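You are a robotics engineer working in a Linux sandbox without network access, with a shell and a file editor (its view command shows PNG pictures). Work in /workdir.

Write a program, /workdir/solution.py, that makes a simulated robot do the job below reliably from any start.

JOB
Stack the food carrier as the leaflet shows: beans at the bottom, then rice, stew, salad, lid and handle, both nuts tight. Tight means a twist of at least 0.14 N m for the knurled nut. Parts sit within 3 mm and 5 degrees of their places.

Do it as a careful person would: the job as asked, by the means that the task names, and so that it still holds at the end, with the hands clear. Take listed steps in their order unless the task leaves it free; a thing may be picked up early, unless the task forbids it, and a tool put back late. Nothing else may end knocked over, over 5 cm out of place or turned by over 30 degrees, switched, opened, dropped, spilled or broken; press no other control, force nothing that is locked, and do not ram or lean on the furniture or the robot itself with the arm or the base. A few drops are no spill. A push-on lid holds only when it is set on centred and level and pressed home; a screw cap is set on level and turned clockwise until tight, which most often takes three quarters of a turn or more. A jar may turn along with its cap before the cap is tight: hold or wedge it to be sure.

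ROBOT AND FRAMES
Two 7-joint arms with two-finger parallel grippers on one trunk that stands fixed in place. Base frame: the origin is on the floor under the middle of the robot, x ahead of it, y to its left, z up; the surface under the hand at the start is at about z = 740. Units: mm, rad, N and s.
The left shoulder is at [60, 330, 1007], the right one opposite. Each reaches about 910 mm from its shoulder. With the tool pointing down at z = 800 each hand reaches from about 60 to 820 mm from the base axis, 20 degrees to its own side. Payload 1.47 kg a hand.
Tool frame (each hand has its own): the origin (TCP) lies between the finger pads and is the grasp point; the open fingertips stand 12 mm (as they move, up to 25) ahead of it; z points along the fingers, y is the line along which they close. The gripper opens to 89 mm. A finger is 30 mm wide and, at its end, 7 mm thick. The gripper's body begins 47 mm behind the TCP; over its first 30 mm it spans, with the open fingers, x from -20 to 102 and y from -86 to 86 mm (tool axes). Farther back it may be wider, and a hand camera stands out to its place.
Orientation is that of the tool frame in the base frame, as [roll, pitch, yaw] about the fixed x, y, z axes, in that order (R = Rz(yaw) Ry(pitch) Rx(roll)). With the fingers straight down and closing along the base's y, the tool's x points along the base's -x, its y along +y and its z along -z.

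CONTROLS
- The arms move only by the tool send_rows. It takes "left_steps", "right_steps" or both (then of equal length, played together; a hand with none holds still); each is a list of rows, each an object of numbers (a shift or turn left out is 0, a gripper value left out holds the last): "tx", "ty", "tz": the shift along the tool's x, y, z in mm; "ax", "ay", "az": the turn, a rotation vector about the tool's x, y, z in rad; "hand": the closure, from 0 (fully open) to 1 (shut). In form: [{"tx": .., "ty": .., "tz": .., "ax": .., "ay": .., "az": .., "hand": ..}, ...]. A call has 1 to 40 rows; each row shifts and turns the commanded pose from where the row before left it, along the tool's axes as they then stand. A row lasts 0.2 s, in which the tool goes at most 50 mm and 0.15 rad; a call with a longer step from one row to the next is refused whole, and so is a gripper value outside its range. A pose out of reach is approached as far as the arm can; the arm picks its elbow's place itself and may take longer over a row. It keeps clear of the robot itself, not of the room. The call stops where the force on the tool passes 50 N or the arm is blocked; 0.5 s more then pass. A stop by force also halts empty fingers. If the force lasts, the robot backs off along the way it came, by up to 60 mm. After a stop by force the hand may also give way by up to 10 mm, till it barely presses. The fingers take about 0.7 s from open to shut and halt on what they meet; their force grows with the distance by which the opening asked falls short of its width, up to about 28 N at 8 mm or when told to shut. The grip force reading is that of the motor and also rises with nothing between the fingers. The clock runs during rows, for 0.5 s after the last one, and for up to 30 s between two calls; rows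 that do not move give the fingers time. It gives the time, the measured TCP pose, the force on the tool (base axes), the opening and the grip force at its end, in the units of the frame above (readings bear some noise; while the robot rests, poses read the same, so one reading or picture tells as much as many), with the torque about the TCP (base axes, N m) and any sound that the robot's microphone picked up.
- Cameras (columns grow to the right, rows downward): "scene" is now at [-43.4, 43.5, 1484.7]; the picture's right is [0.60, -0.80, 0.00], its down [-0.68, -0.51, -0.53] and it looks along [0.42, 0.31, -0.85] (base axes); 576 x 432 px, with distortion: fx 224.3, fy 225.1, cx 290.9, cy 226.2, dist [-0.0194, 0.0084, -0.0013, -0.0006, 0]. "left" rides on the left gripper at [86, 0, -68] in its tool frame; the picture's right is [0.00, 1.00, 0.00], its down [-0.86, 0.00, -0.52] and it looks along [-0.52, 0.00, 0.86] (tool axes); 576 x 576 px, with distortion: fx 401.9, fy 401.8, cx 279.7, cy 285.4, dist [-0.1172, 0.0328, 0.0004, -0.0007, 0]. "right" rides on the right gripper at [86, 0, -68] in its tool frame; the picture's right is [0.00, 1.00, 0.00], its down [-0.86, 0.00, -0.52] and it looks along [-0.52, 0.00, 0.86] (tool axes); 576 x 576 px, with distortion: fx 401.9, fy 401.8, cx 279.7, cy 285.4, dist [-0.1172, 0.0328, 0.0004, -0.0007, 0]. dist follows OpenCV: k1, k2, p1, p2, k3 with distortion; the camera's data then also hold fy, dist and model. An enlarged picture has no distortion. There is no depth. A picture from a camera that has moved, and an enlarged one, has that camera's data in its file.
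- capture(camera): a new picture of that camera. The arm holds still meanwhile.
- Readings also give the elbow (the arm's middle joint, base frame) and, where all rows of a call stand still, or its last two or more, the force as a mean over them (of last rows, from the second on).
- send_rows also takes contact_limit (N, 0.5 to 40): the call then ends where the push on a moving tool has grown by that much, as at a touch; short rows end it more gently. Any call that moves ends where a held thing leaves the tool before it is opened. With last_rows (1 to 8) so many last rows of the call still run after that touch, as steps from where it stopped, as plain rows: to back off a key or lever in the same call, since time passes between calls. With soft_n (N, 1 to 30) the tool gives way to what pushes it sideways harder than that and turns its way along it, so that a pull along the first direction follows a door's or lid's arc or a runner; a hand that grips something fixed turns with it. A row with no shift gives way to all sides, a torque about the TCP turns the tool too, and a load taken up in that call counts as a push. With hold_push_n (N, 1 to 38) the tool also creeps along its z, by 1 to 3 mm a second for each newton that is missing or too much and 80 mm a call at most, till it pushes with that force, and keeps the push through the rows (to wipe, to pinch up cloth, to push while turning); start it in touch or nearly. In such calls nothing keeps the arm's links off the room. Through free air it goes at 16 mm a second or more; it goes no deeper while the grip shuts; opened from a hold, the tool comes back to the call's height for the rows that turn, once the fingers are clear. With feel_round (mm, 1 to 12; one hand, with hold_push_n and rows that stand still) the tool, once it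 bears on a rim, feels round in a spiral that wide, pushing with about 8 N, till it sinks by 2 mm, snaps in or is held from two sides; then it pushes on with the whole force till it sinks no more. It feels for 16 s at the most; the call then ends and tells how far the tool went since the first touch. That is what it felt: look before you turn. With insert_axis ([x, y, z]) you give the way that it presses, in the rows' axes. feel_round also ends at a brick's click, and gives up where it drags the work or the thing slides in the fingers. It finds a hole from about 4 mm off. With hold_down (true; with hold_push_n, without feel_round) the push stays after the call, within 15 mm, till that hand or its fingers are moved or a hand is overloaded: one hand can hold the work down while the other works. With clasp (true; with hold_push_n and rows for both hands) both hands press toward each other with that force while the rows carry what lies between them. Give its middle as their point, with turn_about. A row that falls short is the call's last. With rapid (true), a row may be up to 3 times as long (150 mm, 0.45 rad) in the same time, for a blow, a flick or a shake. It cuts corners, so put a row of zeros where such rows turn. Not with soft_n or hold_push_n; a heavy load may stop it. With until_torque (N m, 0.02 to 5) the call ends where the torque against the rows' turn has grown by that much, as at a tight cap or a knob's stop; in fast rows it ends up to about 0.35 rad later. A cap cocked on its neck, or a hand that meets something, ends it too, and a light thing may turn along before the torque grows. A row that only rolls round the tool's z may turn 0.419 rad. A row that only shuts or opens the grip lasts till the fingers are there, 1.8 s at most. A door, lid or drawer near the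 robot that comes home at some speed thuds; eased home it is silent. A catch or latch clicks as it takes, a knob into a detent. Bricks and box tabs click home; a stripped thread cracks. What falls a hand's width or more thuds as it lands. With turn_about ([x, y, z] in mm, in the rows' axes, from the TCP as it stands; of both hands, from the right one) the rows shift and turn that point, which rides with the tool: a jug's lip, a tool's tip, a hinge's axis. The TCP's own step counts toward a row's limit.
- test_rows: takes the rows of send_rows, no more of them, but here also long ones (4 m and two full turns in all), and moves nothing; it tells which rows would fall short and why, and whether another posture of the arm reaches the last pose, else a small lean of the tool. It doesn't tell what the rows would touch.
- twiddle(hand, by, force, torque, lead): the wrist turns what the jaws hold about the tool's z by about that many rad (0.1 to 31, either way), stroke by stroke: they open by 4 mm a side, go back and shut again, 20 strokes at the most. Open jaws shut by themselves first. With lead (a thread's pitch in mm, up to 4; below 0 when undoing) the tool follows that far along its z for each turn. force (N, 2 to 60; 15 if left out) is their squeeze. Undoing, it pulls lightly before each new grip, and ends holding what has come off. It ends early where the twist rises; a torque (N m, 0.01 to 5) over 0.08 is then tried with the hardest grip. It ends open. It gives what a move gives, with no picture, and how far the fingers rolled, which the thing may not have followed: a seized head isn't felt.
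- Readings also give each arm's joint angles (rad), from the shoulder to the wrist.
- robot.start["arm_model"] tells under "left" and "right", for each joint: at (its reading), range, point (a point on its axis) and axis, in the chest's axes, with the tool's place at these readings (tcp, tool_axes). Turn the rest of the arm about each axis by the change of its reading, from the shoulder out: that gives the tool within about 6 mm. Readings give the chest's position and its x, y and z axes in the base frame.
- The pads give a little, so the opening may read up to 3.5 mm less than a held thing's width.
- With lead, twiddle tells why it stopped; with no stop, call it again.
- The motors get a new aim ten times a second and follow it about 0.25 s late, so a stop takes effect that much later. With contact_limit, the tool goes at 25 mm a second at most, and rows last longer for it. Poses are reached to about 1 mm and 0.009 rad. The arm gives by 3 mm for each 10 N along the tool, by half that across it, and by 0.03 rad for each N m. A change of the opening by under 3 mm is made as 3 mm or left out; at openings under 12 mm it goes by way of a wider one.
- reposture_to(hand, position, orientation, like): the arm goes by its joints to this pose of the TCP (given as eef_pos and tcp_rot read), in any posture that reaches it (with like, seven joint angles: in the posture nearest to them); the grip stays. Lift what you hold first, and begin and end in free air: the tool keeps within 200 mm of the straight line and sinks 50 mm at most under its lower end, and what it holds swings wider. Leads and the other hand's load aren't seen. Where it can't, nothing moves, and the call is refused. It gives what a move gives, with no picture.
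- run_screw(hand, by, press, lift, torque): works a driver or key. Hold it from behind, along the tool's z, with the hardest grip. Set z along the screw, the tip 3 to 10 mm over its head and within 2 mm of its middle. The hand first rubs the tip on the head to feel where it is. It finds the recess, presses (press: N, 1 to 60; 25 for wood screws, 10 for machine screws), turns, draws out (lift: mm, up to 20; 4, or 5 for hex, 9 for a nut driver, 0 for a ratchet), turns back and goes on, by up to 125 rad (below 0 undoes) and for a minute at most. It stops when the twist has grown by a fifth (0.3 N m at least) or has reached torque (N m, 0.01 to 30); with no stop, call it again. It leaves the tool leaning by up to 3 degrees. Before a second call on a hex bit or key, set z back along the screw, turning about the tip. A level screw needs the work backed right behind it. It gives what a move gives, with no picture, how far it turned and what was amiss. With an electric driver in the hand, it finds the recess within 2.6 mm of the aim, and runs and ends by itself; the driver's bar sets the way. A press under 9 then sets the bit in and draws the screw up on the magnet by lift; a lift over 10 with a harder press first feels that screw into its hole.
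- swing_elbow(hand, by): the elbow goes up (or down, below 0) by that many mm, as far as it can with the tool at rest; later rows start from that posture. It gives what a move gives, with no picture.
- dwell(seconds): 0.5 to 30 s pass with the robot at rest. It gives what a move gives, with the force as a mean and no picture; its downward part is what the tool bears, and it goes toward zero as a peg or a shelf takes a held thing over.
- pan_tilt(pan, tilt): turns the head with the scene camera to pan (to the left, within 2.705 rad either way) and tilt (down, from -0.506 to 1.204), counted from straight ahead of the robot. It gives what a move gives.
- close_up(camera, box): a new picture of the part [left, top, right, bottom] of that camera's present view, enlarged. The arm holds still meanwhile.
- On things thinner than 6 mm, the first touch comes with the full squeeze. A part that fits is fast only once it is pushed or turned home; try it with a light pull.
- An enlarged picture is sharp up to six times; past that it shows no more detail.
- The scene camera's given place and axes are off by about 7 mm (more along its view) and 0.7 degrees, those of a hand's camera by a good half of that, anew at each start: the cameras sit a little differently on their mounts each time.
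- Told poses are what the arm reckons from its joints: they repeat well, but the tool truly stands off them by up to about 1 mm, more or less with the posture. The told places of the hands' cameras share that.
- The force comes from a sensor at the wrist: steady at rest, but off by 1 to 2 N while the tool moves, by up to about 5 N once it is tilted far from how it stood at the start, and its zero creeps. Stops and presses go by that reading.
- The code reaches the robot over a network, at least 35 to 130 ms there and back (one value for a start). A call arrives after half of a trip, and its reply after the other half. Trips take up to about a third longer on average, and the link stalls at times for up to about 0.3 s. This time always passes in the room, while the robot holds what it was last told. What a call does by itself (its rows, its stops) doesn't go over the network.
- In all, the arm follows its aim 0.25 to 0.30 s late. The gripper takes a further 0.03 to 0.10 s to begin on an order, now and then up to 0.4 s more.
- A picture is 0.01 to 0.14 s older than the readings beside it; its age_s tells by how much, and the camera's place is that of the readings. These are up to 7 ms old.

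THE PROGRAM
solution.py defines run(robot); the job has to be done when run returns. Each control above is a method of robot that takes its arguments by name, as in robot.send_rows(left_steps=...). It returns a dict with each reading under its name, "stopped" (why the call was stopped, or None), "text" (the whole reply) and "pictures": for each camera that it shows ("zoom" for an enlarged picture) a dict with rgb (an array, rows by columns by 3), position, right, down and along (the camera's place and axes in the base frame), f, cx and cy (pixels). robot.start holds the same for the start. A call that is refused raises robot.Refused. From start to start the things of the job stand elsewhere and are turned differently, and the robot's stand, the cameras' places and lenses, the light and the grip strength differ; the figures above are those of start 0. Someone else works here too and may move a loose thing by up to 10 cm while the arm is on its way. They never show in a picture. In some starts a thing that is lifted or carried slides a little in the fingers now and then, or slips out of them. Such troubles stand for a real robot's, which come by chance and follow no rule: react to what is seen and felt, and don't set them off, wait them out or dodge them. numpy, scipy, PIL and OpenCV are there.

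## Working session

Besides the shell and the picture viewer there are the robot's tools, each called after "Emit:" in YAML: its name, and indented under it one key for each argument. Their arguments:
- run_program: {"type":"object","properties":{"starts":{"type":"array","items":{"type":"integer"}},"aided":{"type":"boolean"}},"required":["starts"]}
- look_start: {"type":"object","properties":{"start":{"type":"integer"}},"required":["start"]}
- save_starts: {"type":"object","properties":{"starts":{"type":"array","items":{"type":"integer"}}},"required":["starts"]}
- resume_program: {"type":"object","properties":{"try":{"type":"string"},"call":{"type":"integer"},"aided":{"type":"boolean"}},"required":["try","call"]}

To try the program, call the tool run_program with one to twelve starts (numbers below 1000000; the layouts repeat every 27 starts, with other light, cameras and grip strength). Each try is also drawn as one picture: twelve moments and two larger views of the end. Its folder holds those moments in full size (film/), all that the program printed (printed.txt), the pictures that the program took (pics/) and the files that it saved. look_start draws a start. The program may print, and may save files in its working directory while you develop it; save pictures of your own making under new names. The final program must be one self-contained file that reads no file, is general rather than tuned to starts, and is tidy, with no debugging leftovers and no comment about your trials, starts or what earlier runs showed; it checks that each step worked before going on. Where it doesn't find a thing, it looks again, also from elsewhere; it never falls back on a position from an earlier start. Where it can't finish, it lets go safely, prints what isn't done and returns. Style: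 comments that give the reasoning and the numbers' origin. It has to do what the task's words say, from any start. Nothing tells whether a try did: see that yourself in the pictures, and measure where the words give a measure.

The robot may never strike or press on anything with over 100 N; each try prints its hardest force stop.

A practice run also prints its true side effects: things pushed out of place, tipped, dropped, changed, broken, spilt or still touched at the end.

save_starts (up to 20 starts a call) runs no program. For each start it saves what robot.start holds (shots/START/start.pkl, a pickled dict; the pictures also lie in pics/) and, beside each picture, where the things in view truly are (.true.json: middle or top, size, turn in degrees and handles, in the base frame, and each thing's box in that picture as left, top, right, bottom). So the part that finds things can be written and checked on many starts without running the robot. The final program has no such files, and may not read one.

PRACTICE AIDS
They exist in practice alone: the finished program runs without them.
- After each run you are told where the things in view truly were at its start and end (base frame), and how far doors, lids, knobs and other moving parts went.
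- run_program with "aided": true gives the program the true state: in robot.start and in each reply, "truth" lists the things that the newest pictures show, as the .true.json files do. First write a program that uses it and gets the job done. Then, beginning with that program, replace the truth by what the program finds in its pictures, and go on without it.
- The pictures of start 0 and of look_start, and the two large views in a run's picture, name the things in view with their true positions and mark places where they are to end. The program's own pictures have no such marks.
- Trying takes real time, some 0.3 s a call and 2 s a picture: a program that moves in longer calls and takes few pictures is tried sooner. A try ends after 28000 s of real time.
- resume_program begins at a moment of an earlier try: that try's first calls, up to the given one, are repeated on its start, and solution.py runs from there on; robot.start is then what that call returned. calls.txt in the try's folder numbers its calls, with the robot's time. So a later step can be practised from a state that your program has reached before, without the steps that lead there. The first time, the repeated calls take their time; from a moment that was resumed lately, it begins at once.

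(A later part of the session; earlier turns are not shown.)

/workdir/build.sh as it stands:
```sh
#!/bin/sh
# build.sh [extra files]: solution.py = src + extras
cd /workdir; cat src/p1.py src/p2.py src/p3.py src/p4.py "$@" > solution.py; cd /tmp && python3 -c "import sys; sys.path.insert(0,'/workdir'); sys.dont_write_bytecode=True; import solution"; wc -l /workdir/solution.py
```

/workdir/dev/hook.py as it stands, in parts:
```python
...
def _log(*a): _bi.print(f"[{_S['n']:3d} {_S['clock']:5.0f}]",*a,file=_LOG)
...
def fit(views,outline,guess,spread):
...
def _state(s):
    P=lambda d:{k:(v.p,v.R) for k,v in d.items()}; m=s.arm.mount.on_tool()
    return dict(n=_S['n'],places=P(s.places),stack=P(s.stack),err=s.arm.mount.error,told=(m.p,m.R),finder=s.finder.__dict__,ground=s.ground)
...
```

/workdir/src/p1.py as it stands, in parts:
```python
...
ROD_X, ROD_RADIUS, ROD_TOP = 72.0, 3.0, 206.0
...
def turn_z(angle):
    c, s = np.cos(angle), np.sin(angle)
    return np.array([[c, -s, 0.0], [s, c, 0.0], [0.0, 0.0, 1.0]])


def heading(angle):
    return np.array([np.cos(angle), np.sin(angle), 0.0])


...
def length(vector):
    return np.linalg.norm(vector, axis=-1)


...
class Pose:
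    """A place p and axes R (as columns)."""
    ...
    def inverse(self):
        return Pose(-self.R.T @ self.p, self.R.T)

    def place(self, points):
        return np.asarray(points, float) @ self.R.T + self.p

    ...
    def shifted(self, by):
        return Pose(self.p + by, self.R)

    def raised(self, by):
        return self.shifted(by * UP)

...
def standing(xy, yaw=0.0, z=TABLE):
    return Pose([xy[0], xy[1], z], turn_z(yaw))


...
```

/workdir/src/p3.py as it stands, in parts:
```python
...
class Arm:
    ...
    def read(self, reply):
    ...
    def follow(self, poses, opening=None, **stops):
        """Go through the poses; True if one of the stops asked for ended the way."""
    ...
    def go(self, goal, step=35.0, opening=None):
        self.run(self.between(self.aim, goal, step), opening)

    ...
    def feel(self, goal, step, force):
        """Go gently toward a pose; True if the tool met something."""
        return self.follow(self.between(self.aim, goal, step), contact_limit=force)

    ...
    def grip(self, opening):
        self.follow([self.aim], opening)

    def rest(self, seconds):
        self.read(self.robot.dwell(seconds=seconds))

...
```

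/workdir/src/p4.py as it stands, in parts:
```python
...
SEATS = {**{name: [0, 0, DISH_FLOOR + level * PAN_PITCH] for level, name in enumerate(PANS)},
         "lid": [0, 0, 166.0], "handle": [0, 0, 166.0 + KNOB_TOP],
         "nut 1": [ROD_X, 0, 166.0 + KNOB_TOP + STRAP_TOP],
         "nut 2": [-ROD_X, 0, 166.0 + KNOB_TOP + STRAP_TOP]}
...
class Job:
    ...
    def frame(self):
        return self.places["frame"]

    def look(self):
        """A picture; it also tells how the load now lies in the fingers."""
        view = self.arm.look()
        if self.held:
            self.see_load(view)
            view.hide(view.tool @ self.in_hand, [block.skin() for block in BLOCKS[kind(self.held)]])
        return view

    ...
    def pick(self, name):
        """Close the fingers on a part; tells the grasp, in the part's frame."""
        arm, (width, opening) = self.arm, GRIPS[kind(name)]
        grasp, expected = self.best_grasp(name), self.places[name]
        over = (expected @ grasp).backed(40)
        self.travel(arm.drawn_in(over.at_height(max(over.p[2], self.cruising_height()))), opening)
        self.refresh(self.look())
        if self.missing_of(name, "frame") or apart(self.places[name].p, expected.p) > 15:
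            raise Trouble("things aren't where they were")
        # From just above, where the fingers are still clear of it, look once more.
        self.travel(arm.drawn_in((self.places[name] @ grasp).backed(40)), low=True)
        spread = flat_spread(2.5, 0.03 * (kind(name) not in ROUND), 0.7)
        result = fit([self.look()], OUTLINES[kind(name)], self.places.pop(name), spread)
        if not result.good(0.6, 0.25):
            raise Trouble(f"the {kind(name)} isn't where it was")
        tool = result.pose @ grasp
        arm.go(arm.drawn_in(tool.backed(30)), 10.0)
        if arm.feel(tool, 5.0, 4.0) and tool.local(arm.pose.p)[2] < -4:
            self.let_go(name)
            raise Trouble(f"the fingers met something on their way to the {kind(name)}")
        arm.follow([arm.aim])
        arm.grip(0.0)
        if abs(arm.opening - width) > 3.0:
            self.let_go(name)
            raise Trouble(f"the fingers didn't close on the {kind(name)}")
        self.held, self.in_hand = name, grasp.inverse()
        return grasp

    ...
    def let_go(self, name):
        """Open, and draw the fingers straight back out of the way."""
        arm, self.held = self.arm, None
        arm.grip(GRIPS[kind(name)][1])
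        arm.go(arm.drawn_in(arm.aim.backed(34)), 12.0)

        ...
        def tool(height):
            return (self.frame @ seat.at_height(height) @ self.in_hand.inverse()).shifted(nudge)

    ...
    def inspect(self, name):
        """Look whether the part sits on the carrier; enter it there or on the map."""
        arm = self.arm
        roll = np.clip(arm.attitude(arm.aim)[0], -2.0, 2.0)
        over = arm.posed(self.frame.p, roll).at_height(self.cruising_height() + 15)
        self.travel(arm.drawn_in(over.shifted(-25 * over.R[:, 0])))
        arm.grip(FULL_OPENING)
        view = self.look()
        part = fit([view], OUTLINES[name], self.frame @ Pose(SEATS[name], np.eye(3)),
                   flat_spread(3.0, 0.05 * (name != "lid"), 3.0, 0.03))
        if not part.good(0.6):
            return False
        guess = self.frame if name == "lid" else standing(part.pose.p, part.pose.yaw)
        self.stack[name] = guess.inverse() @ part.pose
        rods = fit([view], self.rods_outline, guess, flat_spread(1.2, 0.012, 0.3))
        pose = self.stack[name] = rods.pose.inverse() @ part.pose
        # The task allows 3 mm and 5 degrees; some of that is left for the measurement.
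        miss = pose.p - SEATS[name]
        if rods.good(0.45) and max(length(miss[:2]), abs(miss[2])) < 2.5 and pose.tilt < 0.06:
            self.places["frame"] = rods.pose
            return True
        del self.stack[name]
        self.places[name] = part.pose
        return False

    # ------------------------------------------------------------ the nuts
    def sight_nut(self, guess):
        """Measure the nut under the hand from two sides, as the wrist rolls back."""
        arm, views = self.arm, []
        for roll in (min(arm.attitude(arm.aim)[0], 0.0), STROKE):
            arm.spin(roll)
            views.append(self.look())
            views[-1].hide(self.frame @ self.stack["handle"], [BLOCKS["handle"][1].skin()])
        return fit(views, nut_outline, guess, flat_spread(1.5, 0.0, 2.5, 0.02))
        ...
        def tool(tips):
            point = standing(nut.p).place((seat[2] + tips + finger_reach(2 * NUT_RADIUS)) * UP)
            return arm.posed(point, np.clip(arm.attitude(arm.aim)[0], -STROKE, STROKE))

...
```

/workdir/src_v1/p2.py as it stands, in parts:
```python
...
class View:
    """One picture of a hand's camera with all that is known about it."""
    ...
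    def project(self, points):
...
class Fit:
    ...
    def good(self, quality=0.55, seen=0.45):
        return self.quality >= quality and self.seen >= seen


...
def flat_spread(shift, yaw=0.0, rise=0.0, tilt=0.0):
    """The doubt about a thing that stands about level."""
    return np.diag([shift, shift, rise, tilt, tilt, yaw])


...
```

```bash
cd /workdir && grep -E "fit (sight_rod|sight_nut|inspect)|>> assemble" runs/014_start29/log.txt | sed -n '/assemble lid/,$p' | cut -c1-125 | awk '!/sight_nut/ || NR%3==0' | head -24; echo;  grep -E "fit (sight_rod|inspect|refresh)|>> assemble" runs/014_start1/log.txt | sed -n '/assemble salad/,/assemble nut 1/p' | cut -c1-125 | head -12; echo; grep -E "fit sight_rod" runs/014_start0/log.txt | sed -n 5p | cut -c1-125
```

```text
[126   203] >> assemble lid
[170   259]    fit sight_rod  q0.91 s1.00 at [538.6 534.5 740.1] yaw17.1 tilt0.0 d [ 0.2  0.3 -0. ] [0. 0. 0.] ov87
[178   269]    fit inspect lid q0.98 s1.00 at [539.5 535.5 906. ] yaw17.1 tilt0.1 d [ 0.9  1.  -0.1] [0.  0.1 0. ] ov89
[178   269]    fit inspect lid q0.85 s1.00 at [537.6 534.4 739.9] yaw17.2 tilt0.0 d [-1.  -0.1 -0.1] [0.  0.  0.2] ov90
[178   269] >> assemble handle
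[212   316]    fit sight_rod  q0.97 s1.00 at [538.5 534.3 739.9] yaw17.2 tilt0.0 d [ 0.9 -0.1 -0. ] [0. 0. 0.] ov127
[228   333]    fit inspect handle q0.75 s0.92 at [538.2 534.8 928.1] yaw16.8 tilt0.3 d [-0.3  0.5 -0.8] [ 0.   0.3 -0.4] ov14
[228   333]    fit inspect handle q0.75 s1.00 at [538.9 534.5 740.1] yaw16.9 tilt0.0 d [ 0.7 -0.3  0.1] [0. 0. 0.] ov148
[228   333] >> assemble nut 1
[244   355]    fit sight_rod  q0.77 s1.00 at [538.3 535.6 740.1] yaw16.9 tilt0.0 d [-0.6  1.1  0. ] [0. 0. 0.] ov154
[263   381]    fit sight_nut  q0.83 s0.86 at [607.6 556.2 940.4] yaw-0.0 tilt0.5 d [ 0.3  0.2 -0.8] [ 0.  -0.5 -0. ] ov158
[284   413]    fit sight_nut  q0.81 s0.88 at [607.7 555.9 938.2] yaw-0.0 tilt0.4 d [ 0.2 -0.  -1. ] [-0.  -0.4 -0. ] ov161
[305   447]    fit sight_nut  q0.85 s0.88 at [607.7 556.4 936.1] yaw-0.0 tilt0.4 d [-0.1  0.4 -0.7] [ 0.1 -0.4 -0. ] ov164
[326   474]    fit sight_nut  q0.73 s0.86 at [608.1 556.4 935.3] yaw0.0 tilt0.1 d [ 0.4  0.2 -0. ] [-0.1 -0.1 -0. ] ov167
[328   477] >> assemble nut 2
[344   500]    fit sight_rod  q0.81 s1.00 at [540.3 536.2 740.1] yaw16.9 tilt0.0 d [ 1.   0.7 -0. ] [0. 0. 0.] ov173
[414   579]    fit sight_rod  q0.81 s1.00 at [540.2 536.3 740.1] yaw16.9 tilt0.0 d [-0.   0.1  0. ] [0. 0. 0.] ov199
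[484   658]    fit sight_rod  q0.85 s1.00 at [540.4 536.  740.1] yaw16.9 tilt0.0 d [ 0.2 -0.3 -0. ] [0. 0. 0.] ov225
[554   736]    fit sight_rod  q0.81 s1.00 at [540.4 536.2 740.1] yaw16.9 tilt0.0 d [-0.   0.2 -0. ] [0. 0. 0.] ov251
[624   815]    fit sight_rod  q0.81 s1.00 at [540.3 536.  740.1] yaw16.9 tilt0.0 d [-0.2 -0.2  0. ] [0. 0. 0.] ov277
[685   880]    fit sight_nut  q0.82 s0.85 at [470.3 513.3 939.5] yaw-0.0 tilt0.3 d [ 0.1  0.1 -0.8] [ 0.3 -0.2 -0. ] ov297
[706   913]    fit sight_nut  q0.80 s0.93 at [470.2 513.4 937.4] yaw0.0 tilt0.4 d [-0.   0.1 -0.6] [ 0.  -0.4  0. ] ov300
[727   944]    fit sight_nut  q0.85 s0.91 at [470.  513.4 935.3] yaw-0.0 tilt0.3 d [-0.2  0.4 -0.7] [ 0.  -0.3 -0. ] ov303

[ 99   164] >> assemble salad
[115   189]    fit sight_rod  q0.93 s1.00 at [589.5 483.8 739.9] yaw96.0 tilt0.0 d [-0.2  0.6  0. ] [0. 0. 0.] ov40
[128   207]    fit inspect salad q0.91 s0.96 at [589.6 484.1 865.5] yaw96.1 tilt0.2 d [0.2 0.3 0.6] [-0.2  0.   0.2] ov44
[128   207]    fit inspect salad q0.90 s1.00 at [589.1 483.7 740. ] yaw96.1 tilt0.0 d [-0.5 -0.4 -0. ] [ 0.  0. -0.] ov45
[128   207] >> assemble lid
[159   251]    fit sight_rod  q0.91 s1.00 at [589.5 483.8 740. ] yaw96.1 tilt0.0 d [ 0.3  0.1 -0. ] [0. 0. 0.] ov54
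[167   262]    fit inspect lid q0.94 s1.00 at [590.5 485.  905.7] yaw96.1 tilt0.3 d [ 1.   1.2 -0.3] [-0.3 -0.  -0. ] ov56
[167   262]    fit inspect lid q0.91 s1.00 at [589.5 483.3 740. ] yaw95.9 tilt0.0 d [ 0.1 -0.5  0.1] [ 0.   0.  -0.2] ov57
[167   262] >> assemble handle
[183   283]    fit sight_rod  q0.79 s1.00 at [588.5 484.2 740. ] yaw95.8 tilt0.0 d [-0.4  0.8 -0. ] [0. 0. 0.] ov65
[207   308]    fit inspect handle q0.93 s0.79 at [588.5 485.4 930.3] yaw95.8 tilt0.9 d [-0.   1.2  1.2] [ 0.9 -0.2  0. ] ov74
[207   308]    fit inspect handle q0.42 s0.50 at [588.6 486.2 739.9] yaw95.9 tilt0.0 d [ 0.1  0.8 -0.1] [0.  0.  0.1] ov75

[172   278]    fit sight_rod  q0.47 s1.00 at [668.8 447.4 739.9] yaw102.0 tilt0.0 d [ 0.   0.9 -0. ] [0. 0. 0.] ov54
```

```bash
cd /workdir && cat > dev/crop.py <<'EOF'
import sys,cv2,numpy as np
# crop.py half scale files... : crops round the yellow marks of overlays
h=int(sys.argv[1]); sc=int(sys.argv[2]); out=[]
for f in sys.argv[3:]:
    im=cv2.imread(f); m=(im[...,1].astype(int)+im[...,2]-2*im[...,0].astype(int)>150)&(abs(im[...,1].astype(int)-im[...,2])<30); ys,xs=np.nonzero(m); cx,cy=int(np.median(xs)),int(np.median(ys))
    im=cv2.copyMakeBorder(im,h,h,h,h,0); out.append(cv2.resize(im[cy:cy+2*h,cx:cx+2*h],None,fx=sc,fy=sc,interpolation=cv2.INTER_CUBIC))
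cv2.imwrite('/workdir/pics/m.png',np.hstack(out))
EOF
python3 dev/crop.py 45 4 runs/014_start29/ov173.jpg runs/014_start29/ov154.jpg runs/014_start1/ov65.jpg runs/014_start0/ov54.jpg; sed -n '/^\[18[3-9]/,/^\[196/p' runs/014_start1/log.txt | sed -E "s/truth.*(frame\([^)]*\)).*(handle\([^)]*\)).*/T \1 \2/; s/ J7 [-0-9.]+//; s/\{'contact_limit': ([0-9.]+)\}/<\1>/" | cut -c1-140 | head -24
```

```text
[183   283]    T frame(589,483,740,y-84,t0) handle(619,496,963,y-84,t5)
[183   283]    fit see_load handle q0.56 s0.52 at [618.9 496.9 963.6] yaw96.3 tilt2.9 d [-1.9 -0.3  0.1] [-0.6  2.6  0.8] ov63
[183   283]    fit see_load handle q0.88 s0.52 at [617.6 496.9 963.4] yaw95.5 tilt4.9 d [-3.2 -0.3 -0.1] [-0.5  4.6 -0. ] ov64
[183   283]    fit sight_rod  q0.79 s1.00 at [588.5 484.2 740. ] yaw95.8 tilt0.0 d [-0.4  0.8 -0. ] [0. 0. 0.] ov65
[183   283] >> line_up 210.0
[184   285] send_rows 5  [583.5, 484.2, 999.2] F [0.2, -0.1, -2.1] M [0.01, 0.0, 0.01] w 15.6 
[185   285]    T frame(589,483,740,y-84,t0) handle(588,484,951,y-84,t1)
[185   285]    fit see_load handle q0.88 s0.53 at [588.5 484.8 949.7] yaw96.0 tilt0.4 d [ 0.   0.  -0.2] [-0.1  0.2 -0.1] ov66
[185   285] >> lower 189.0
[186   287] send_rows 20 <4.0> [583.8, 483.8, 989.3] F [1.3, 0.0, -2.4] M [-0.02, -0.06, -0.02] w 15.6 row 10: TOUCH; 
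[187   287]    T frame(589,483,740,y-84,t0) handle(588,483,941,y-84,t1)
[187   287]    fit see_load handle q0.89 s0.52 at [589.3 483.9 940.1] yaw95.9 tilt0.3 d [ 0.  -0.1 -0.1] [0. 0. 0.] ov67
[188   289] send_rows 2  [583.4, 484.8, 995.0] F [0.2, -0.1, -2.1] M [0.01, -0.01, 0.01] w 15.6 
[189   289]    T frame(589,483,740,y-84,t0) handle(588,484,946,y-84,t1)
[189   289]    fit see_load handle q0.90 s0.52 at [588.7 485.1 945.5] yaw95.9 tilt0.3 d [ 0.  0. -0.] [ 0.  0. -0.] ov68
[190   290] send_rows 2  [582.3, 484.9, 993.5] F [0.1, 0.0, -2.0] M [0.0, -0.01, 0.0] w 15.6 
[191   291] send_rows 14 <4.0> [582.2, 485.0, 993.2] F [0.0, 0.1, -0.5] M [-0.12, -0.02, -0.02] w 15.6 row 5: TOUCH; 
[192   291]    T frame(589,483,740,y-84,t0) handle(587,484,945,y-84,t1)
[192   291]    fit see_load handle q0.89 s0.53 at [587.9 485.  944. ] yaw96.0 tilt0.5 d [-0.1 -0.   0. ] [ 0.   0.1 -0. ] ov69
[193   293] send_rows 2  [582.3, 485.1, 996.5] F [0.1, -0.1, -1.9] M [0.0, 0.01, 0.0] w 15.6 
[194   293]    T frame(589,483,740,y-84,t0) handle(587,485,948,y-84,t1)
[194   293]    fit see_load handle q0.88 s0.52 at [587.3 485.3 947.6] yaw95.5 tilt0.3 d [-0.1 -0.   0. ] [ 0.  0. -0.] ov70
[195   294] send_rows 2  [583.5, 483.3, 996.4] F [0.2, -0.1, -1.8] M [0.01, 0.02, 0.01] w 15.6 
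[196   297] send_rows 17 <4.0> [583.1, 483.4, 981.8] F [0.4, 0.0, -1.8] M [-0.01, 0.02, -0.01] w 15.6 row 15: TOUCH; 
```

View /workdir/pics/m.png

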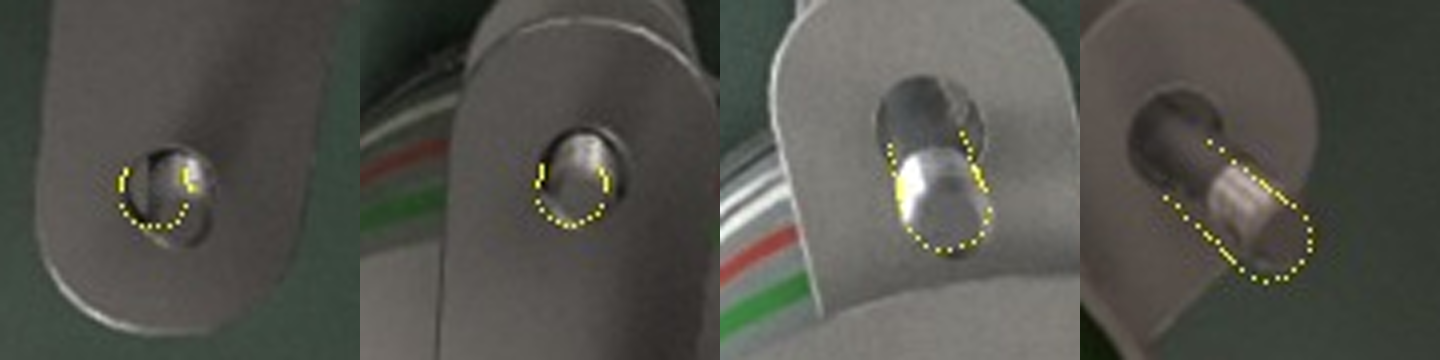

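```bash
cd /workdir && python3 - <<'EOF'
p=open('src/p4.py').read()
p=p.replace('''        self.let_go(name)
        self.places[name] = self.spot
''','''        self.last_seen = self.spot.p
        self.let_go(name)
''')
a=p.index('        guess = self.frame if name == "lid"'); b=p.index('    # ------------------------------------------------------------ the nuts')
p=p[:a]+'''        # At this height and level, a part is on the rods or in the pan below,
        # which leaves it less play than the task allows.
        pose = self.frame.inverse() @ part.pose
        miss = pose.p - SEATS[name]
        if length(miss[:2]) > 8 or abs(miss[2]) > 2.5 or pose.tilt > 0.06:
            self.places[name] = part.pose
            return False
        guess = self.frame if name == "lid" else standing(part.pose.p, part.pose.yaw)
        self.stack[name] = guess.inverse() @ part.pose
        rods = fit([view], self.rods_outline, guess, flat_spread(1.2, 0.012, 0.3))
        self.places["frame"] = rods.pose if rods.good(0.6) else guess
        self.stack[name] = self.frame.inverse() @ part.pose
        return True

'''+p[b:]
open('src/p4.py','w').write(p)
EOF
cat > dev/e6.py <<'EOF'

# ---- experiments: rod close-ups, feel_round, twist curve
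_Z=[]
def _zooms(j,tag,sides):
    a=j.arm; plain=a.robot.capture(camera='left')['pictures']['left']; v=View(plain,a.mount,a.pose,a.opening); zs=[]
    for s in sides:
        c=v.project(j.frame.place([s*ROD_X,0,ROD_TOP-3]))
        if c.min()<30 or c.max()>546: continue
        c=np.clip(c,72,504).round()
        zs.append((s,a.robot.close_up(camera='left',box=[int(c[0]-72),int(c[1]-72),int(c[0]+72),int(c[1]+72)])['pictures']['zoom']))
    enc=lambda p:{**p,'rgb':cv2.imencode('.png',p['rgb'])[1]}
    _Z.append(dict(tag=tag,state=_state(j),plain=enc(plain),zooms=[(s,enc(z)) for s,z in zs],tool=(a.pose.p,a.pose.R),opening=a.opening,held=j.held,in_hand=(j.in_hand.p,j.in_hand.R)))
    _pk.dump(_Z,open('zooms.pkl','wb'))
_sr=Job.sight_rod
def _f(j,seat):
    _sr(j,seat); tool=j.frame@seat@j.in_hand.inverse()
    if j.held in('beans','salad','lid','handle','nut 1','nut 2'): _zooms(j,'rod '+j.held,[np.sign(seat.p[0] or tool.R[:,0]@j.frame.R[:,0])])
Job.sight_rod=_f
_in=Job.inspect
def _f(j,name):
    o=_in(j,name)
    if o and name in('stew','lid','handle'): _zooms(j,'inspect '+name,[1,-1])
    return o
Job.inspect=_f
_lo=Job.lower
def _f(j,seat,rest,stages):
    if j.held!='nut 1' or _S.get('felt'): return _lo(j,seat,rest,stages)
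    _S['felt']=1; a=j.arm; ang=j.frame.p[0]*7
    a.go(a.aim.shifted(2.5*heading(ang)),3.); a.feel(a.aim.raised(-10),1.2,3.); p0=a.pose.p
    o=a.robot.send_rows(left_steps=[{}]*2,hold_push_n=6,feel_round=4); a.read(o); a.aim,a.fixes=a.pose,1
    _log('FEEL',a.pose.p-p0,o['text'].split('clock')[0][:400]); j.look(); z=(a.pose@j.in_hand).p[2]-j.frame.p[2]; _log('FEEL z',z)
    if z>rest+2: a.go(a.aim.raised(4),4.); return _lo(j,seat,rest,stages)
Job.lower=_f
_lg=Job.let_go
def _f(j,name):
    if name=='nut 2' and name in j.stack:
        a=j.arm; a.rest(.5); z=a.moment[2]; a.look(); a.grip(0.); out=[]; j0=a.last_joint
        for k in range(14):
            a.follow([a.aim@Pose([0,0,0],turn_z(.02))]); out.append((round(j0-a.last_joint,3),round(z-a.moment[2],2)))
            if out[-1][1]>.38: break
        _log('TWIST',out); a.grip(29.6); a.look()
    _lg(j,name)
Job.let_go=_f
EOF
./build.sh dev/hook.py dev/e6.py
```

```text
1768 /workdir/solution.py
```

Emit:
run_program:
  starts: [51,29,30,31,32,33,34,38,46,50]
  aided: true

```text
start 51: the program ran to its end; ended at 792 s after 578 calls; force stops 0; side effects: none; picture: runs/015_start51/film.png
truly, at the start (base frame, mm): carrier frame middle [701.0, 392.0, 843.0], turned -81.0 degrees; black bean pan middle [540.0, 26.0, 763.0], turned -115.0 degrees; white rice pan middle [720.0, 624.0, 763.0], turned -90.0 degrees; red stew pan middle [538.0, 635.0, 763.0], turned -122.0 degrees; green salad pan middle [728.0, 157.0, 763.0], turned -95.0 degrees; carrier lid middle [766.0, 840.0, 751.0], turned 110.0 degrees; carrying handle middle [557.0, 367.0, 764.0], turned -122.0 degrees; knurled nut middle [737.0, 37.0, 748.0], turned -95.0 degrees; knurled nut middle [696.0, -68.0, 748.0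], turned -131.0 degrees
truly, at the end (base frame, mm): carrier frame middle [700.0, 393.0, 843.0], turned -82.0 degrees; black bean pan middle [700.0, 393.0, 768.0], turned -82.0 degrees; white rice pan middle [701.0, 393.0, 808.0], turned -82.0 degrees; red stew pan middle [700.0, 392.0, 848.0], turned -82.0 degrees; green salad pan middle [700.0, 392.0, 888.0], turned -82.0 degrees; carrier lid middle [700.0, 391.0, 916.0], turned 36.0 degrees; carrying handle middle [699.0, 392.0, 952.0], turned 98.0 degrees; knurled nut middle [690.0, 464.0, 942.0], turned 28.0 degrees; knurled nut middle [710.0, 321.0, 942.0], turned -10.0 degrees
[113] salad: stopped in row 6 (left hand): the held thing left the tool
[407] nut 1: the nut doesn't get tight
[578] The carrier is stacked and both nuts are tight.

start 29: the program ran to its end; ended at 930 s after 642 calls; force stops 0; side effects: none; picture: runs/015_start29/film.png
truly, at the start (base frame, mm): carrier frame middle [539.0, 533.0, 843.0], turned 17.0 degrees; black bean pan middle [425.0, 303.0, 763.0], turned -92.0 degrees; white rice pan middle [561.0, 736.0, 763.0], turned -101.0 degrees; red stew pan middle [385.0, 728.0, 763.0], turned -96.0 degrees; green salad pan middle [575.0, 314.0, 763.0], turned -89.0 degrees; carrier lid middle [563.0, 971.0, 751.0], turned -49.0 degrees; carrying handle middle [362.0, 513.0, 764.0], turned 99.0 degrees; knurled nut middle [375.0, 178.0, 748.0], turned -27.0 degrees; knurled nut middle [583.0, 84.0, 748.0], turned 111.0 degrees
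truly, at the end (base frame, mm): carrier frame middle [545.0, 536.0, 843.0], turned 11.0 degrees; black bean pan middle [545.0, 536.0, 768.0], turned 11.0 degrees; white rice pan middle [544.0, 536.0, 808.0], turned -170.0 degrees; red stew pan middle [544.0, 535.0, 848.0], turned -169.0 degrees; green salad pan middle [545.0, 536.0, 888.0], turned 11.0 degrees; carrier lid middle [546.0, 536.0, 916.0], turned -83.0 degrees; carrying handle middle [544.0, 535.0, 952.0], turned 11.0 degrees; knurled nut middle [475.0, 522.0, 942.0], turned 23.0 degrees; knurled nut middle [616.0, 549.0, 942.0], turned 160.0 degrees; food carrier leaflet middle [763.0, 557.0, 873.0], turned -90.0 degrees
[30] beans: the beans doesn't lie in the fingers as it should
[46] beans: stopped in row 5 (left hand): the held thing left the tool
[87] rice: the fingers have lost their hold on the rice
[219] salad: the salad sticks 32 mm over its seat
[318] handle: the handle has slid in the fingers
[411] nut 1: the nut is nowhere to be seen
[436] nut 1: the nut is nowhere to be seen
[642] The carrier is stacked and both nuts are tight.

start 30: the program ran to its end; ended at 648 s after 455 calls; force stops 0; side effects: none; picture: runs/015_start30/film.png
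truly, at the start (base frame, mm): carrier frame middle [660.0, 397.0, 843.0], turned -83.0 degrees; black bean pan middle [543.0, 154.0, 763.0], turned -173.0 degrees; white rice pan middle [711.0, 623.0, 763.0], turned -87.0 degrees; red stew pan middle [533.0, 642.0, 763.0], turned -87.0 degrees; green salad pan middle [716.0, 173.0, 763.0], turned 96.0 degrees; carrier lid middle [646.0, 839.0, 751.0], turned 40.0 degrees; carrying handle middle [518.0, 335.0, 764.0], turned 62.0 degrees; knurled nut middle [552.0, 17.0, 748.0], turned -107.0 degrees; knurled nut middle [777.0, 5.0, 748.0], turned -112.0 degrees
truly, at the end (base frame, mm): carrier frame middle [659.0, 396.0, 843.0], turned -83.0 degrees; black bean pan middle [659.0, 396.0, 768.0], turned -82.0 degrees; white rice pan middle [659.0, 397.0, 808.0], turned -83.0 degrees; red stew pan middle [660.0, 396.0, 848.0], turned -82.0 degrees; green salad pan middle [659.0, 396.0, 888.0], turned 98.0 degrees; carrier lid middle [659.0, 395.0, 916.0], turned -41.0 degrees; carrying handle middle [659.0, 396.0, 952.0], turned 98.0 degrees; knurled nut middle [650.0, 468.0, 942.0], turned -54.0 degrees; knurled nut middle [668.0, 325.0, 942.0], turned -80.0 degrees
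[455] The carrier is stacked and both nuts are tight.

start 31: the program ran to its end; ended at 719 s after 522 calls; force stops 0; side effects: none; picture: runs/015_start31/film.png
truly, at the start (base frame, mm): carrier frame middle [636.0, 413.0, 843.0], turned -99.0 degrees; black bean pan middle [476.0, 188.0, 763.0], turned -85.0 degrees; white rice pan middle [668.0, 658.0, 763.0], turned -87.0 degrees; red stew pan middle [520.0, 675.0, 763.0], turned 86.0 degrees; green salad pan middle [673.0, 205.0, 763.0], turned -100.0 degrees; carrier lid middle [650.0, 873.0, 751.0], turned 25.0 degrees; carrying handle middle [483.0, 402.0, 764.0], turned 49.0 degrees; knurled nut middle [676.0, 63.0, 748.0], turned 18.0 degrees; knurled nut middle [813.0, 8.0, 748.0], turned -130.0 degrees
truly, at the end (base frame, mm): carrier frame middle [633.0, 421.0, 843.0], turned -102.0 degrees; black bean pan middle [635.0, 422.0, 768.0], turned -102.0 degrees; white rice pan middle [633.0, 423.0, 808.0], turned -102.0 degrees; red stew pan middle [634.0, 421.0, 848.0], turned 78.0 degrees; green salad pan middle [634.0, 422.0, 888.0], turned -101.0 degrees; carrier lid middle [634.0, 422.0, 916.0], turned -51.0 degrees; carrying handle middle [633.0, 422.0, 952.0], turned 79.0 degrees; knurled nut middle [648.0, 492.0, 942.0], turned 62.0 degrees; knurled nut middle [619.0, 351.0, 942.0], turned -73.0 degrees
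[55] rice: the rice has slid in the fingers
[134] salad: stopped in row 5 (left hand): the held thing left the tool
[302] nut 1: the nut is nowhere to be seen
[522] The carrier is stacked and both nuts are tight.

start 32: the program ran to its end; ended at 694 s after 549 calls; force stops 0; side effects: none; picture: runs/015_start32/film.png
truly, at the start (base frame, mm): carrier frame middle [700.0, 376.0, 843.0], turned -79.0 degrees; black bean pan middle [543.0, 82.0, 763.0], turned 166.0 degrees; white rice pan middle [723.0, 580.0, 763.0], turned -81.0 degrees; red stew pan middle [538.0, 639.0, 763.0], turned -50.0 degrees; green salad pan middle [714.0, 169.0, 763.0], turned -88.0 degrees; carrier lid middle [771.0, 788.0, 751.0], turned 2.0 degrees; carrying handle middle [530.0, 325.0, 764.0], turned -114.0 degrees; knurled nut middle [681.0, -26.0, 748.0], turned 105.0 degrees; knurled nut middle [743.0, -77.0, 748.0], turned -142.0 degrees
truly, at the end (base frame, mm): carrier frame middle [700.0, 378.0, 843.0], turned -80.0 degrees; black bean pan middle [700.0, 376.0, 768.0], turned -80.0 degrees; white rice pan middle [701.0, 377.0, 808.0], turned -80.0 degrees; red stew pan middle [700.0, 378.0, 848.0], turned -80.0 degrees; green salad pan middle [701.0, 379.0, 888.0], turned -79.0 degrees; carrier lid middle [701.0, 379.0, 916.0], turned -73.0 degrees; carrying handle middle [700.0, 378.0, 952.0], turned 100.0 degrees; knurled nut middle [681.0, -26.0, 748.0], turned 105.0 degrees; knurled nut middle [743.0, -77.0, 748.0], turned -142.0 degrees
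[245] handle: the handle sticks 15 mm over its seat
[487] handle: the handle sticks 3 mm over its seat
[549] Not in place: handle, nut 1, nut 2

start 33: the program ran to its end; ended at 694 s after 496 calls; force stops 0; side effects: none; picture: runs/015_start33/film.png
truly, at the start (base frame, mm): carrier frame middle [579.0, 486.0, 843.0], turned -42.0 degrees; black bean pan middle [427.0, 140.0, 763.0], turned 106.0 degrees; white rice pan middle [615.0, 694.0, 763.0], turned -87.0 degrees; red stew pan middle [430.0, 723.0, 763.0], turned 113.0 degrees; green salad pan middle [598.0, 217.0, 763.0], turned -89.0 degrees; carrier lid middle [653.0, 901.0, 751.0], turned -66.0 degrees; carrying handle middle [438.0, 496.0, 764.0], turned -94.0 degrees; knurled nut middle [536.0, 84.0, 748.0], turned -8.0 degrees; knurled nut middle [601.0, 54.0, 748.0], turned -141.0 degrees
truly, at the end (base frame, mm): carrier frame middle [579.0, 487.0, 843.0], turned -42.0 degrees; black bean pan middle [579.0, 487.0, 768.0], turned 138.0 degrees; white rice pan middle [579.0, 488.0, 808.0], turned 138.0 degrees; red stew pan middle [579.0, 487.0, 848.0], turned -42.0 degrees; green salad pan middle [579.0, 487.0, 888.0], turned -42.0 degrees; carrier lid middle [580.0, 488.0, 916.0], turned -110.0 degrees; carrying handle middle [578.0, 486.0, 952.0], turned -41.0 degrees; knurled nut middle [632.0, 439.0, 942.0], turned 29.0 degrees; knurled nut middle [525.0, 534.0, 942.0], turned -82.0 degrees
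[161] lid: stopped in row 5 (left hand): the held thing left the tool
[209] handle: the handle has slid in the fingers
[496] The carrier is stacked and both nuts are tight.

start 34: the program ran to its end; ended at 747 s after 467 calls; force stops 0; side effects: none; picture: runs/015_start34/film.png
truly, at the start (base frame, mm): carrier frame middle [546.0, 496.0, 843.0], turned -88.0 degrees; black bean pan middle [445.0, 256.0, 763.0], turned 171.0 degrees; white rice pan middle [610.0, 695.0, 763.0], turned -90.0 degrees; red stew pan middle [422.0, 805.0, 763.0], turned -117.0 degrees; green salad pan middle [610.0, 265.0, 763.0], turned -90.0 degrees; carrier lid middle [640.0, 915.0, 751.0], turned 123.0 degrees; carrying handle middle [410.0, 449.0, 764.0], turned 60.0 degrees; knurled nut middle [593.0, 128.0, 748.0], turned -33.0 degrees; knurled nut middle [690.0, 20.0, 748.0], turned -120.0 degrees
truly, at the end (base frame, mm): carrier frame middle [539.0, 501.0, 843.0], turned -93.0 degrees; black bean pan middle [539.0, 500.0, 768.0], turned -93.0 degrees; white rice pan middle [541.0, 501.0, 808.0], turned -93.0 degrees; red stew pan middle [541.0, 501.0, 848.0], turned -93.0 degrees; green salad pan middle [540.0, 501.0, 888.0], turned -93.0 degrees; carrier lid middle [540.0, 502.0, 916.0], turned 143.0 degrees; carrying handle middle [539.0, 500.0, 952.0], turned -93.0 degrees; knurled nut middle [563.0, 312.0, 748.0], turned -2.0 degrees; knurled nut middle [543.0, 573.0, 942.0], turned -78.0 degrees
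[143] lid: stopped in row 11 (left hand): the held thing left the tool
[156] lid: stopped in row 5 (left hand): the held thing left the tool
[336] nut 2: the rod isn't where it was
[358] nut 2: the frame is nowhere to be seen
[376] nut 2: the frame is nowhere to be seen
[394] nut 2: the frame is nowhere to be seen
[412] nut 2: the frame is nowhere to be seen
[430] nut 2: the frame is nowhere to be seen
[448] nut 2: the frame is nowhere to be seen
[466] nut 2: the frame is nowhere to be seen
[467] Not in place: nut 2

start 38: the program ran to its end; ended at 748 s after 546 calls; force stops 0; side effects: none; picture: runs/015_start38/film.png
truly, at the start (base frame, mm): carrier frame middle [692.0, 372.0, 843.0], turned -82.0 degrees; black bean pan middle [505.0, 133.0, 763.0], turned 121.0 degrees; white rice pan middle [715.0, 598.0, 763.0], turned -82.0 degrees; red stew pan middle [563.0, 640.0, 763.0], turned -84.0 degrees; green salad pan middle [704.0, 177.0, 763.0], turned -92.0 degrees; carrier lid middle [794.0, 793.0, 751.0], turned -24.0 degrees; carrying handle middle [559.0, 443.0, 764.0], turned -97.0 degrees; knurled nut middle [531.0, -26.0, 748.0], turned -110.0 degrees; knurled nut middle [715.0, 6.0, 748.0], turned 163.0 degrees
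truly, at the end (base frame, mm): carrier frame middle [693.0, 373.0, 843.0], turned -81.0 degrees; black bean pan middle [694.0, 373.0, 768.0], turned 99.0 degrees; white rice pan middle [693.0, 374.0, 808.0], turned -82.0 degrees; red stew pan middle [694.0, 372.0, 848.0], turned -81.0 degrees; green salad pan middle [692.0, 373.0, 888.0], turned -81.0 degrees; carrier lid middle [692.0, 372.0, 916.0], turned -99.0 degrees; carrying handle middle [693.0, 373.0, 952.0], turned 99.0 degrees; knurled nut middle [704.0, 302.0, 942.0], turned -77.0 degrees; knurled nut middle [682.0, 444.0, 942.0], turned -58.0 degrees
[18] beans: the beans isn't where it was
[91] stew: stopped in row 6 (left hand): the held thing left the tool
[140] salad: the salad doesn't lie in the fingers as it should
[187] lid: stopped in row 11 (left hand): the held thing left the tool
[546] The carrier is stacked and both nuts are tight.

start 46: the program ran to its end; ended at 562 s after 338 calls; force stops 0; side effects: none; picture: runs/015_start46/film.png
truly, at the start (base frame, mm): carrier frame middle [695.0, 331.0, 843.0], turned -57.0 degrees; black bean pan middle [573.0, 65.0, 763.0], turned -89.0 degrees; white rice pan middle [724.0, 539.0, 763.0], turned -89.0 degrees; red stew pan middle [535.0, 665.0, 763.0], turned 46.0 degrees; green salad pan middle [714.0, 107.0, 763.0], turned -84.0 degrees; carrier lid middle [800.0, 759.0, 751.0], turned 35.0 degrees; carrying handle middle [540.0, 396.0, 764.0], turned -103.0 degrees; knurled nut middle [659.0, -66.0, 748.0], turned 153.0 degrees; knurled nut middle [814.0, -58.0, 748.0], turned 133.0 degrees
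truly, at the end (base frame, mm): carrier frame middle [691.0, 332.0, 843.0], turned -57.0 degrees; black bean pan middle [689.0, 332.0, 768.0], turned -57.0 degrees; white rice pan middle [689.0, 332.0, 808.0], turned -57.0 degrees; red stew pan middle [690.0, 333.0, 848.0], turned -57.0 degrees; green salad pan middle [691.0, 332.0, 888.0], turned -57.0 degrees; carrier lid middle [692.0, 332.0, 916.0], turned 6.0 degrees; carrying handle middle [580.0, 386.0, 750.0], turned -103.0 degrees; knurled nut middle [659.0, -66.0, 748.0], turned 153.0 degrees; knurled nut middle [814.0, -58.0, 748.0], turned 133.0 degrees
truly, parts that move: can flattener lever turns from 0 (shut) to 78 (open) degrees: -0 at the start, -0 to -0 on the way, -0 at the end
[197] handle: stopped in row 5 (left hand): the held thing left the tool
[217] handle: the handle is nowhere to be seen
[237] handle: the handle is nowhere to be seen
[257] handle: the handle is nowhere to be seen
[277] handle: the handle is nowhere to be seen
[297] handle: the handle is nowhere to be seen
[317] handle: the handle is nowhere to be seen
[337] handle: the handle is nowhere to be seen
[338] Not in place: handle, nut 1, nut 2

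start 50: the program ran to its end; ended at 619 s after 455 calls; force stops 0; side effects: none; picture: runs/015_start50/film.png
truly, at the start (base frame, mm): carrier frame middle [703.0, 391.0, 843.0], turned 92.0 degrees; black bean pan middle [548.0, 114.0, 763.0], turned 104.0 degrees; white rice pan middle [716.0, 614.0, 763.0], turned -82.0 degrees; red stew pan middle [510.0, 583.0, 763.0], turned 131.0 degrees; green salad pan middle [720.0, 201.0, 763.0], turned -90.0 degrees; carrier lid middle [746.0, 847.0, 751.0], turned -27.0 degrees; carrying handle middle [539.0, 375.0, 764.0], turned -85.0 degrees; knurled nut middle [659.0, -72.0, 748.0], turned -57.0 degrees; knurled nut middle [681.0, 30.0, 748.0], turned -84.0 degrees
truly, at the end (base frame, mm): carrier frame middle [705.0, 392.0, 843.0], turned 90.0 degrees; black bean pan middle [705.0, 392.0, 768.0], turned 90.0 degrees; white rice pan middle [706.0, 392.0, 808.0], turned -89.0 degrees; red stew pan middle [706.0, 391.0, 848.0], turned 91.0 degrees; green salad pan middle [706.0, 392.0, 888.0], turned -90.0 degrees; carrier lid middle [707.0, 391.0, 916.0], turned -14.0 degrees; carrying handle middle [705.0, 392.0, 952.0], turned -89.0 degrees; knurled nut middle [705.0, 320.0, 942.0], turned 72.0 degrees; knurled nut middle [704.0, 464.0, 942.0], turned -44.0 degrees
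[455] The carrier is stacked and both nuts are tight.
```

```bash
cd /workdir
python3 dev/sum.py 015; grep -h -E "FEEL|TWIST" runs/015_*/log.txt | cut -c12-330 | sed 's/(left hand)//'
```

```text
29: be[p3 l1 t1 q.57 r.80] ri[p2 l4 t1 q.83 r.90] st[p1 l1 t1 q.80 r.77] sa[p2 l4 t10 q.79 r.65] li[p2 l1 t0 q.83 r.88] ha[p2 l1 t1 q.80 r.94] nu1[p1 l4 t0 q.80 r.85 s13 -.12 -.19] nu2[p1 l1 t1 q.87 r.96 s12 -.14 -.11]
30: be[p1 l1 t0 q.82 r.80] ri[p1 l1 t1 q.81 r.74] st[p1 l1 t1 q.81 r.84] sa[p1 l1 t0 q.79 r.80] li[p2 l1 t0 q.81 r.65] ha[p1 l1 t0 q.80 r.74] nu1[p1 l4 t0 q.91 r1.00 s11 -.14 -.18] nu2[p2 l3 t0 q.87 r.77 s11 -.17 -.19]
31: be[p1 l1 t0 q.88 r.95] ri[p2 l1 t1 q.87 r.97] st[p1 l4 t1 q.87 r.99] sa[p2 l1 t1 q.88 r.96] li[p2 l3 t0 q.89 r.82] ha[p1 l1 t0 q.84 r.85] nu1[p1 l4 t0 q.80 r.88 s11 .01 -.22] nu2[p2 l1 t0 q.84 r.92 s11 -.13 -.13]
32: be[p1 l1 t1 q.81 r.56] ri[p1 l3 t0 q.81 r.78] st[p1 l1 t0 q.81 r.81] sa[p1 l1 t0 q.81 r.78] li[p2 l1 t0 q.79 r.79] ha[p8 l14 t36 q.77 r.47]
33: be[p1 l1 t0 q.80 r.93] ri[p1 l1 t1 q.85 r.92] st[p1 l2 t1 q.85 r.93] sa[p1 l2 t0 q.85 r.85] li[p3 l4 t0 q.84 r.82] ha[p2 l2 t0 q.79 r.62] nu1[p1 l4 t0 q.87 r.88 s11 -.19 -.13] nu2[p1 l1 t4 q.89 r.73 s11 -.19 -.17]
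34: be[p1 l3 t1 q.82 r.72] ri[p1 l1 t1 q.83 r.80] st[p1 l1 t1 q.86 r.86] sa[p1 l1 t0 q.84 r1.00] li[p3 l1 t0 q.87 r.74] ha[p1 l1 t0 q.84 r.94] nu1[p1 l4 t0 q.82 r.77 s11 -.11 -.21] nu2[p1 l0 t0 q.84 r.15]
38: be[p2 l1 t0 q.81 r.69] ri[p1 l2 t2 q.79 r.84] st[p2 l2 t0 q.83 r.86] sa[p2 l1 t0 q.54 r.91] li[p2 l1 t0 q.89 r.82] ha[p3 l5 t0 q.82 r.91] nu1[p2 l4 t0 q.84 r.92 s11 -.1 -.19] nu2[p1 l1 t0 q.84 r.65 s11 -.12 -.2]
46: be[p1 l1 t0 q.81 r.85] ri[p1 l1 t2 q.77 r.69] st[p1 l1 t1 q.80 r.76] sa[p1 l1 t0 q.81 r.83] li[p2 l1 t0 q.84 r.97] ha[p1 l0 t0 q.88 r1.00]
50: be[p1 l1 t0 q.81 r.63] ri[p1 l1 t1 q.84 r.87] st[p1 l1 t0 q.83 r.95] sa[p1 l1 t0 q.82 r.83] li[p2 l1 t0 q.81 r.76] ha[p1 l1 t0 q.83 r.97] nu1[p1 l7 t0 q.85 r.85 s11 -.21 -.24] nu2[p2 l1 t0 q.87 r.77 s11 -.02 -.17]
51: be[p1 l1 t0 q.87 r.87] ri[p1 l1 t1 q.85 r.87] st[p1 l1 t1 q.85 r.78] sa[p2 l1 t0 q.87 r.81] li[p2 l1 t0 q.84 r.79] ha[p1 l3 t0 q.82 r.76] nu1[p2 l4 t0 q.83 r.77 s23 -.16 -.22 -.21 -.24 -.21 -.22 -.09 -.2 -.23 -.19 -.18 -.21 -.18 -.18 -.2] nu2[p2 l1 t0 q.84 r.73 s12 -.1 -.16]
 FEEL [ 9.4 -1.7 -4.8] 
 FEEL z 201.5433704624868
 TWIST [(np.float64(0.009), np.float64(-0.25)), (np.float64(0.032), np.float64(-0.24)), (np.float64(0.049), np.float64(-0.24)), (np.float64(0.065), np.float64(-0.27)), (np.float64(0.081), np.float64(-0.33)), (np.float64(0.105), np.float64(-0.3)), (np.float64(0.122), np.float64(-0.3)), (np.float64(0.138), np.float64(-0
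 FEEL [ 0.7  2.4 -5.8] 
 FEEL z 201.20888919773756
 TWIST [(np.float64(0.014), np.float64(-0.16)), (np.float64(0.031), np.float64(-0.19)), (np.float64(0.052), np.float64(-0.19)), (np.float64(0.075), np.float64(-0.19)), (np.float64(0.091), np.float64(-0.18)), (np.float64(0.112), np.float64(-0.15)), (np.float64(0.134), np.float64(-0.14)), (np.float64(0.153), np.float64(
 FEEL [-0.1 11.7 -5.1] 
 FEEL z 200.4294314226571
 TWIST [(np.float64(0.014), np.float64(-0.12)), (np.float64(0.037), np.float64(-0.07)), (np.float64(0.054), np.float64(-0.09)), (np.float64(0.072), np.float64(-0.15)), (np.float64(0.093), np.float64(-0.2)), (np.float64(0.11), np.float64(-0.24)), (np.float64(0.128), np.float64(-0.26)), (np.float64(0.147), np.float64(-0
 FEEL [-2.  -2.  -5.8] 
 FEEL z 200.9181822386705
 TWIST [(np.float64(0.012), np.float64(-0.17)), (np.float64(0.028), np.float64(-0.2)), (np.float64(0.045), np.float64(-0.24)), (np.float64(0.064), np.float64(-0.23)), (np.float64(0.083), np.float64(-0.24)), (np.float64(0.103), np.float64(-0.22)), (np.float64(0.12), np.float64(-0.25)), (np.float64(0.139), np.float64(-0
 FEEL [ 5.1  2.8 -4.1] 
 FEEL z 202.0719947322458
 FEEL [-0.1 -1.8 -5.8] 
 FEEL z 200.15347038950472
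 TWIST [(np.float64(0.015), np.float64(-0.08)), (np.float64(0.035), np.float64(-0.09)), (np.float64(0.05), np.float64(-0.14)), (np.float64(0.069), np.float64(-0.18)), (np.float64(0.089), np.float64(-0.2)), (np.float64(0.108), np.float64(-0.23)), (np.float64(0.125), np.float64(-0.24)), (np.float64(0.144), np.float64(-0
 FEEL [-3.1  0.4 -6.1] 
 FEEL z 200.36412698140532
 TWIST [(np.float64(0.014), np.float64(-0.1)), (np.float64(0.032), np.float64(-0.13)), (np.float64(0.049), np.float64(-0.12)), (np.float64(0.073), np.float64(-0.07)), (np.float64(0.087), np.float64(-0.09)), (np.float64(0.108), np.float64(-0.04)), (np.float64(0.124), np.float64(-0.05)), (np.float64(0.147), np.float64(-
 FEEL [-3.1  0.7 -5.7] 
 FEEL z 200.94673622837672
 TWIST [(np.float64(0.012), np.float64(-0.1)), (np.float64(0.031), np.float64(-0.13)), (np.float64(0.047), np.float64(-0.18)), (np.float64(0.068), np.float64(-0.21)), (np.float64(0.085), np.float64(-0.26)), (np.float64(0.103), np.float64(-0.27)), (np.float64(0.118), np.float64(-0.32)), (np.float64(0.136), np.float64(-
```

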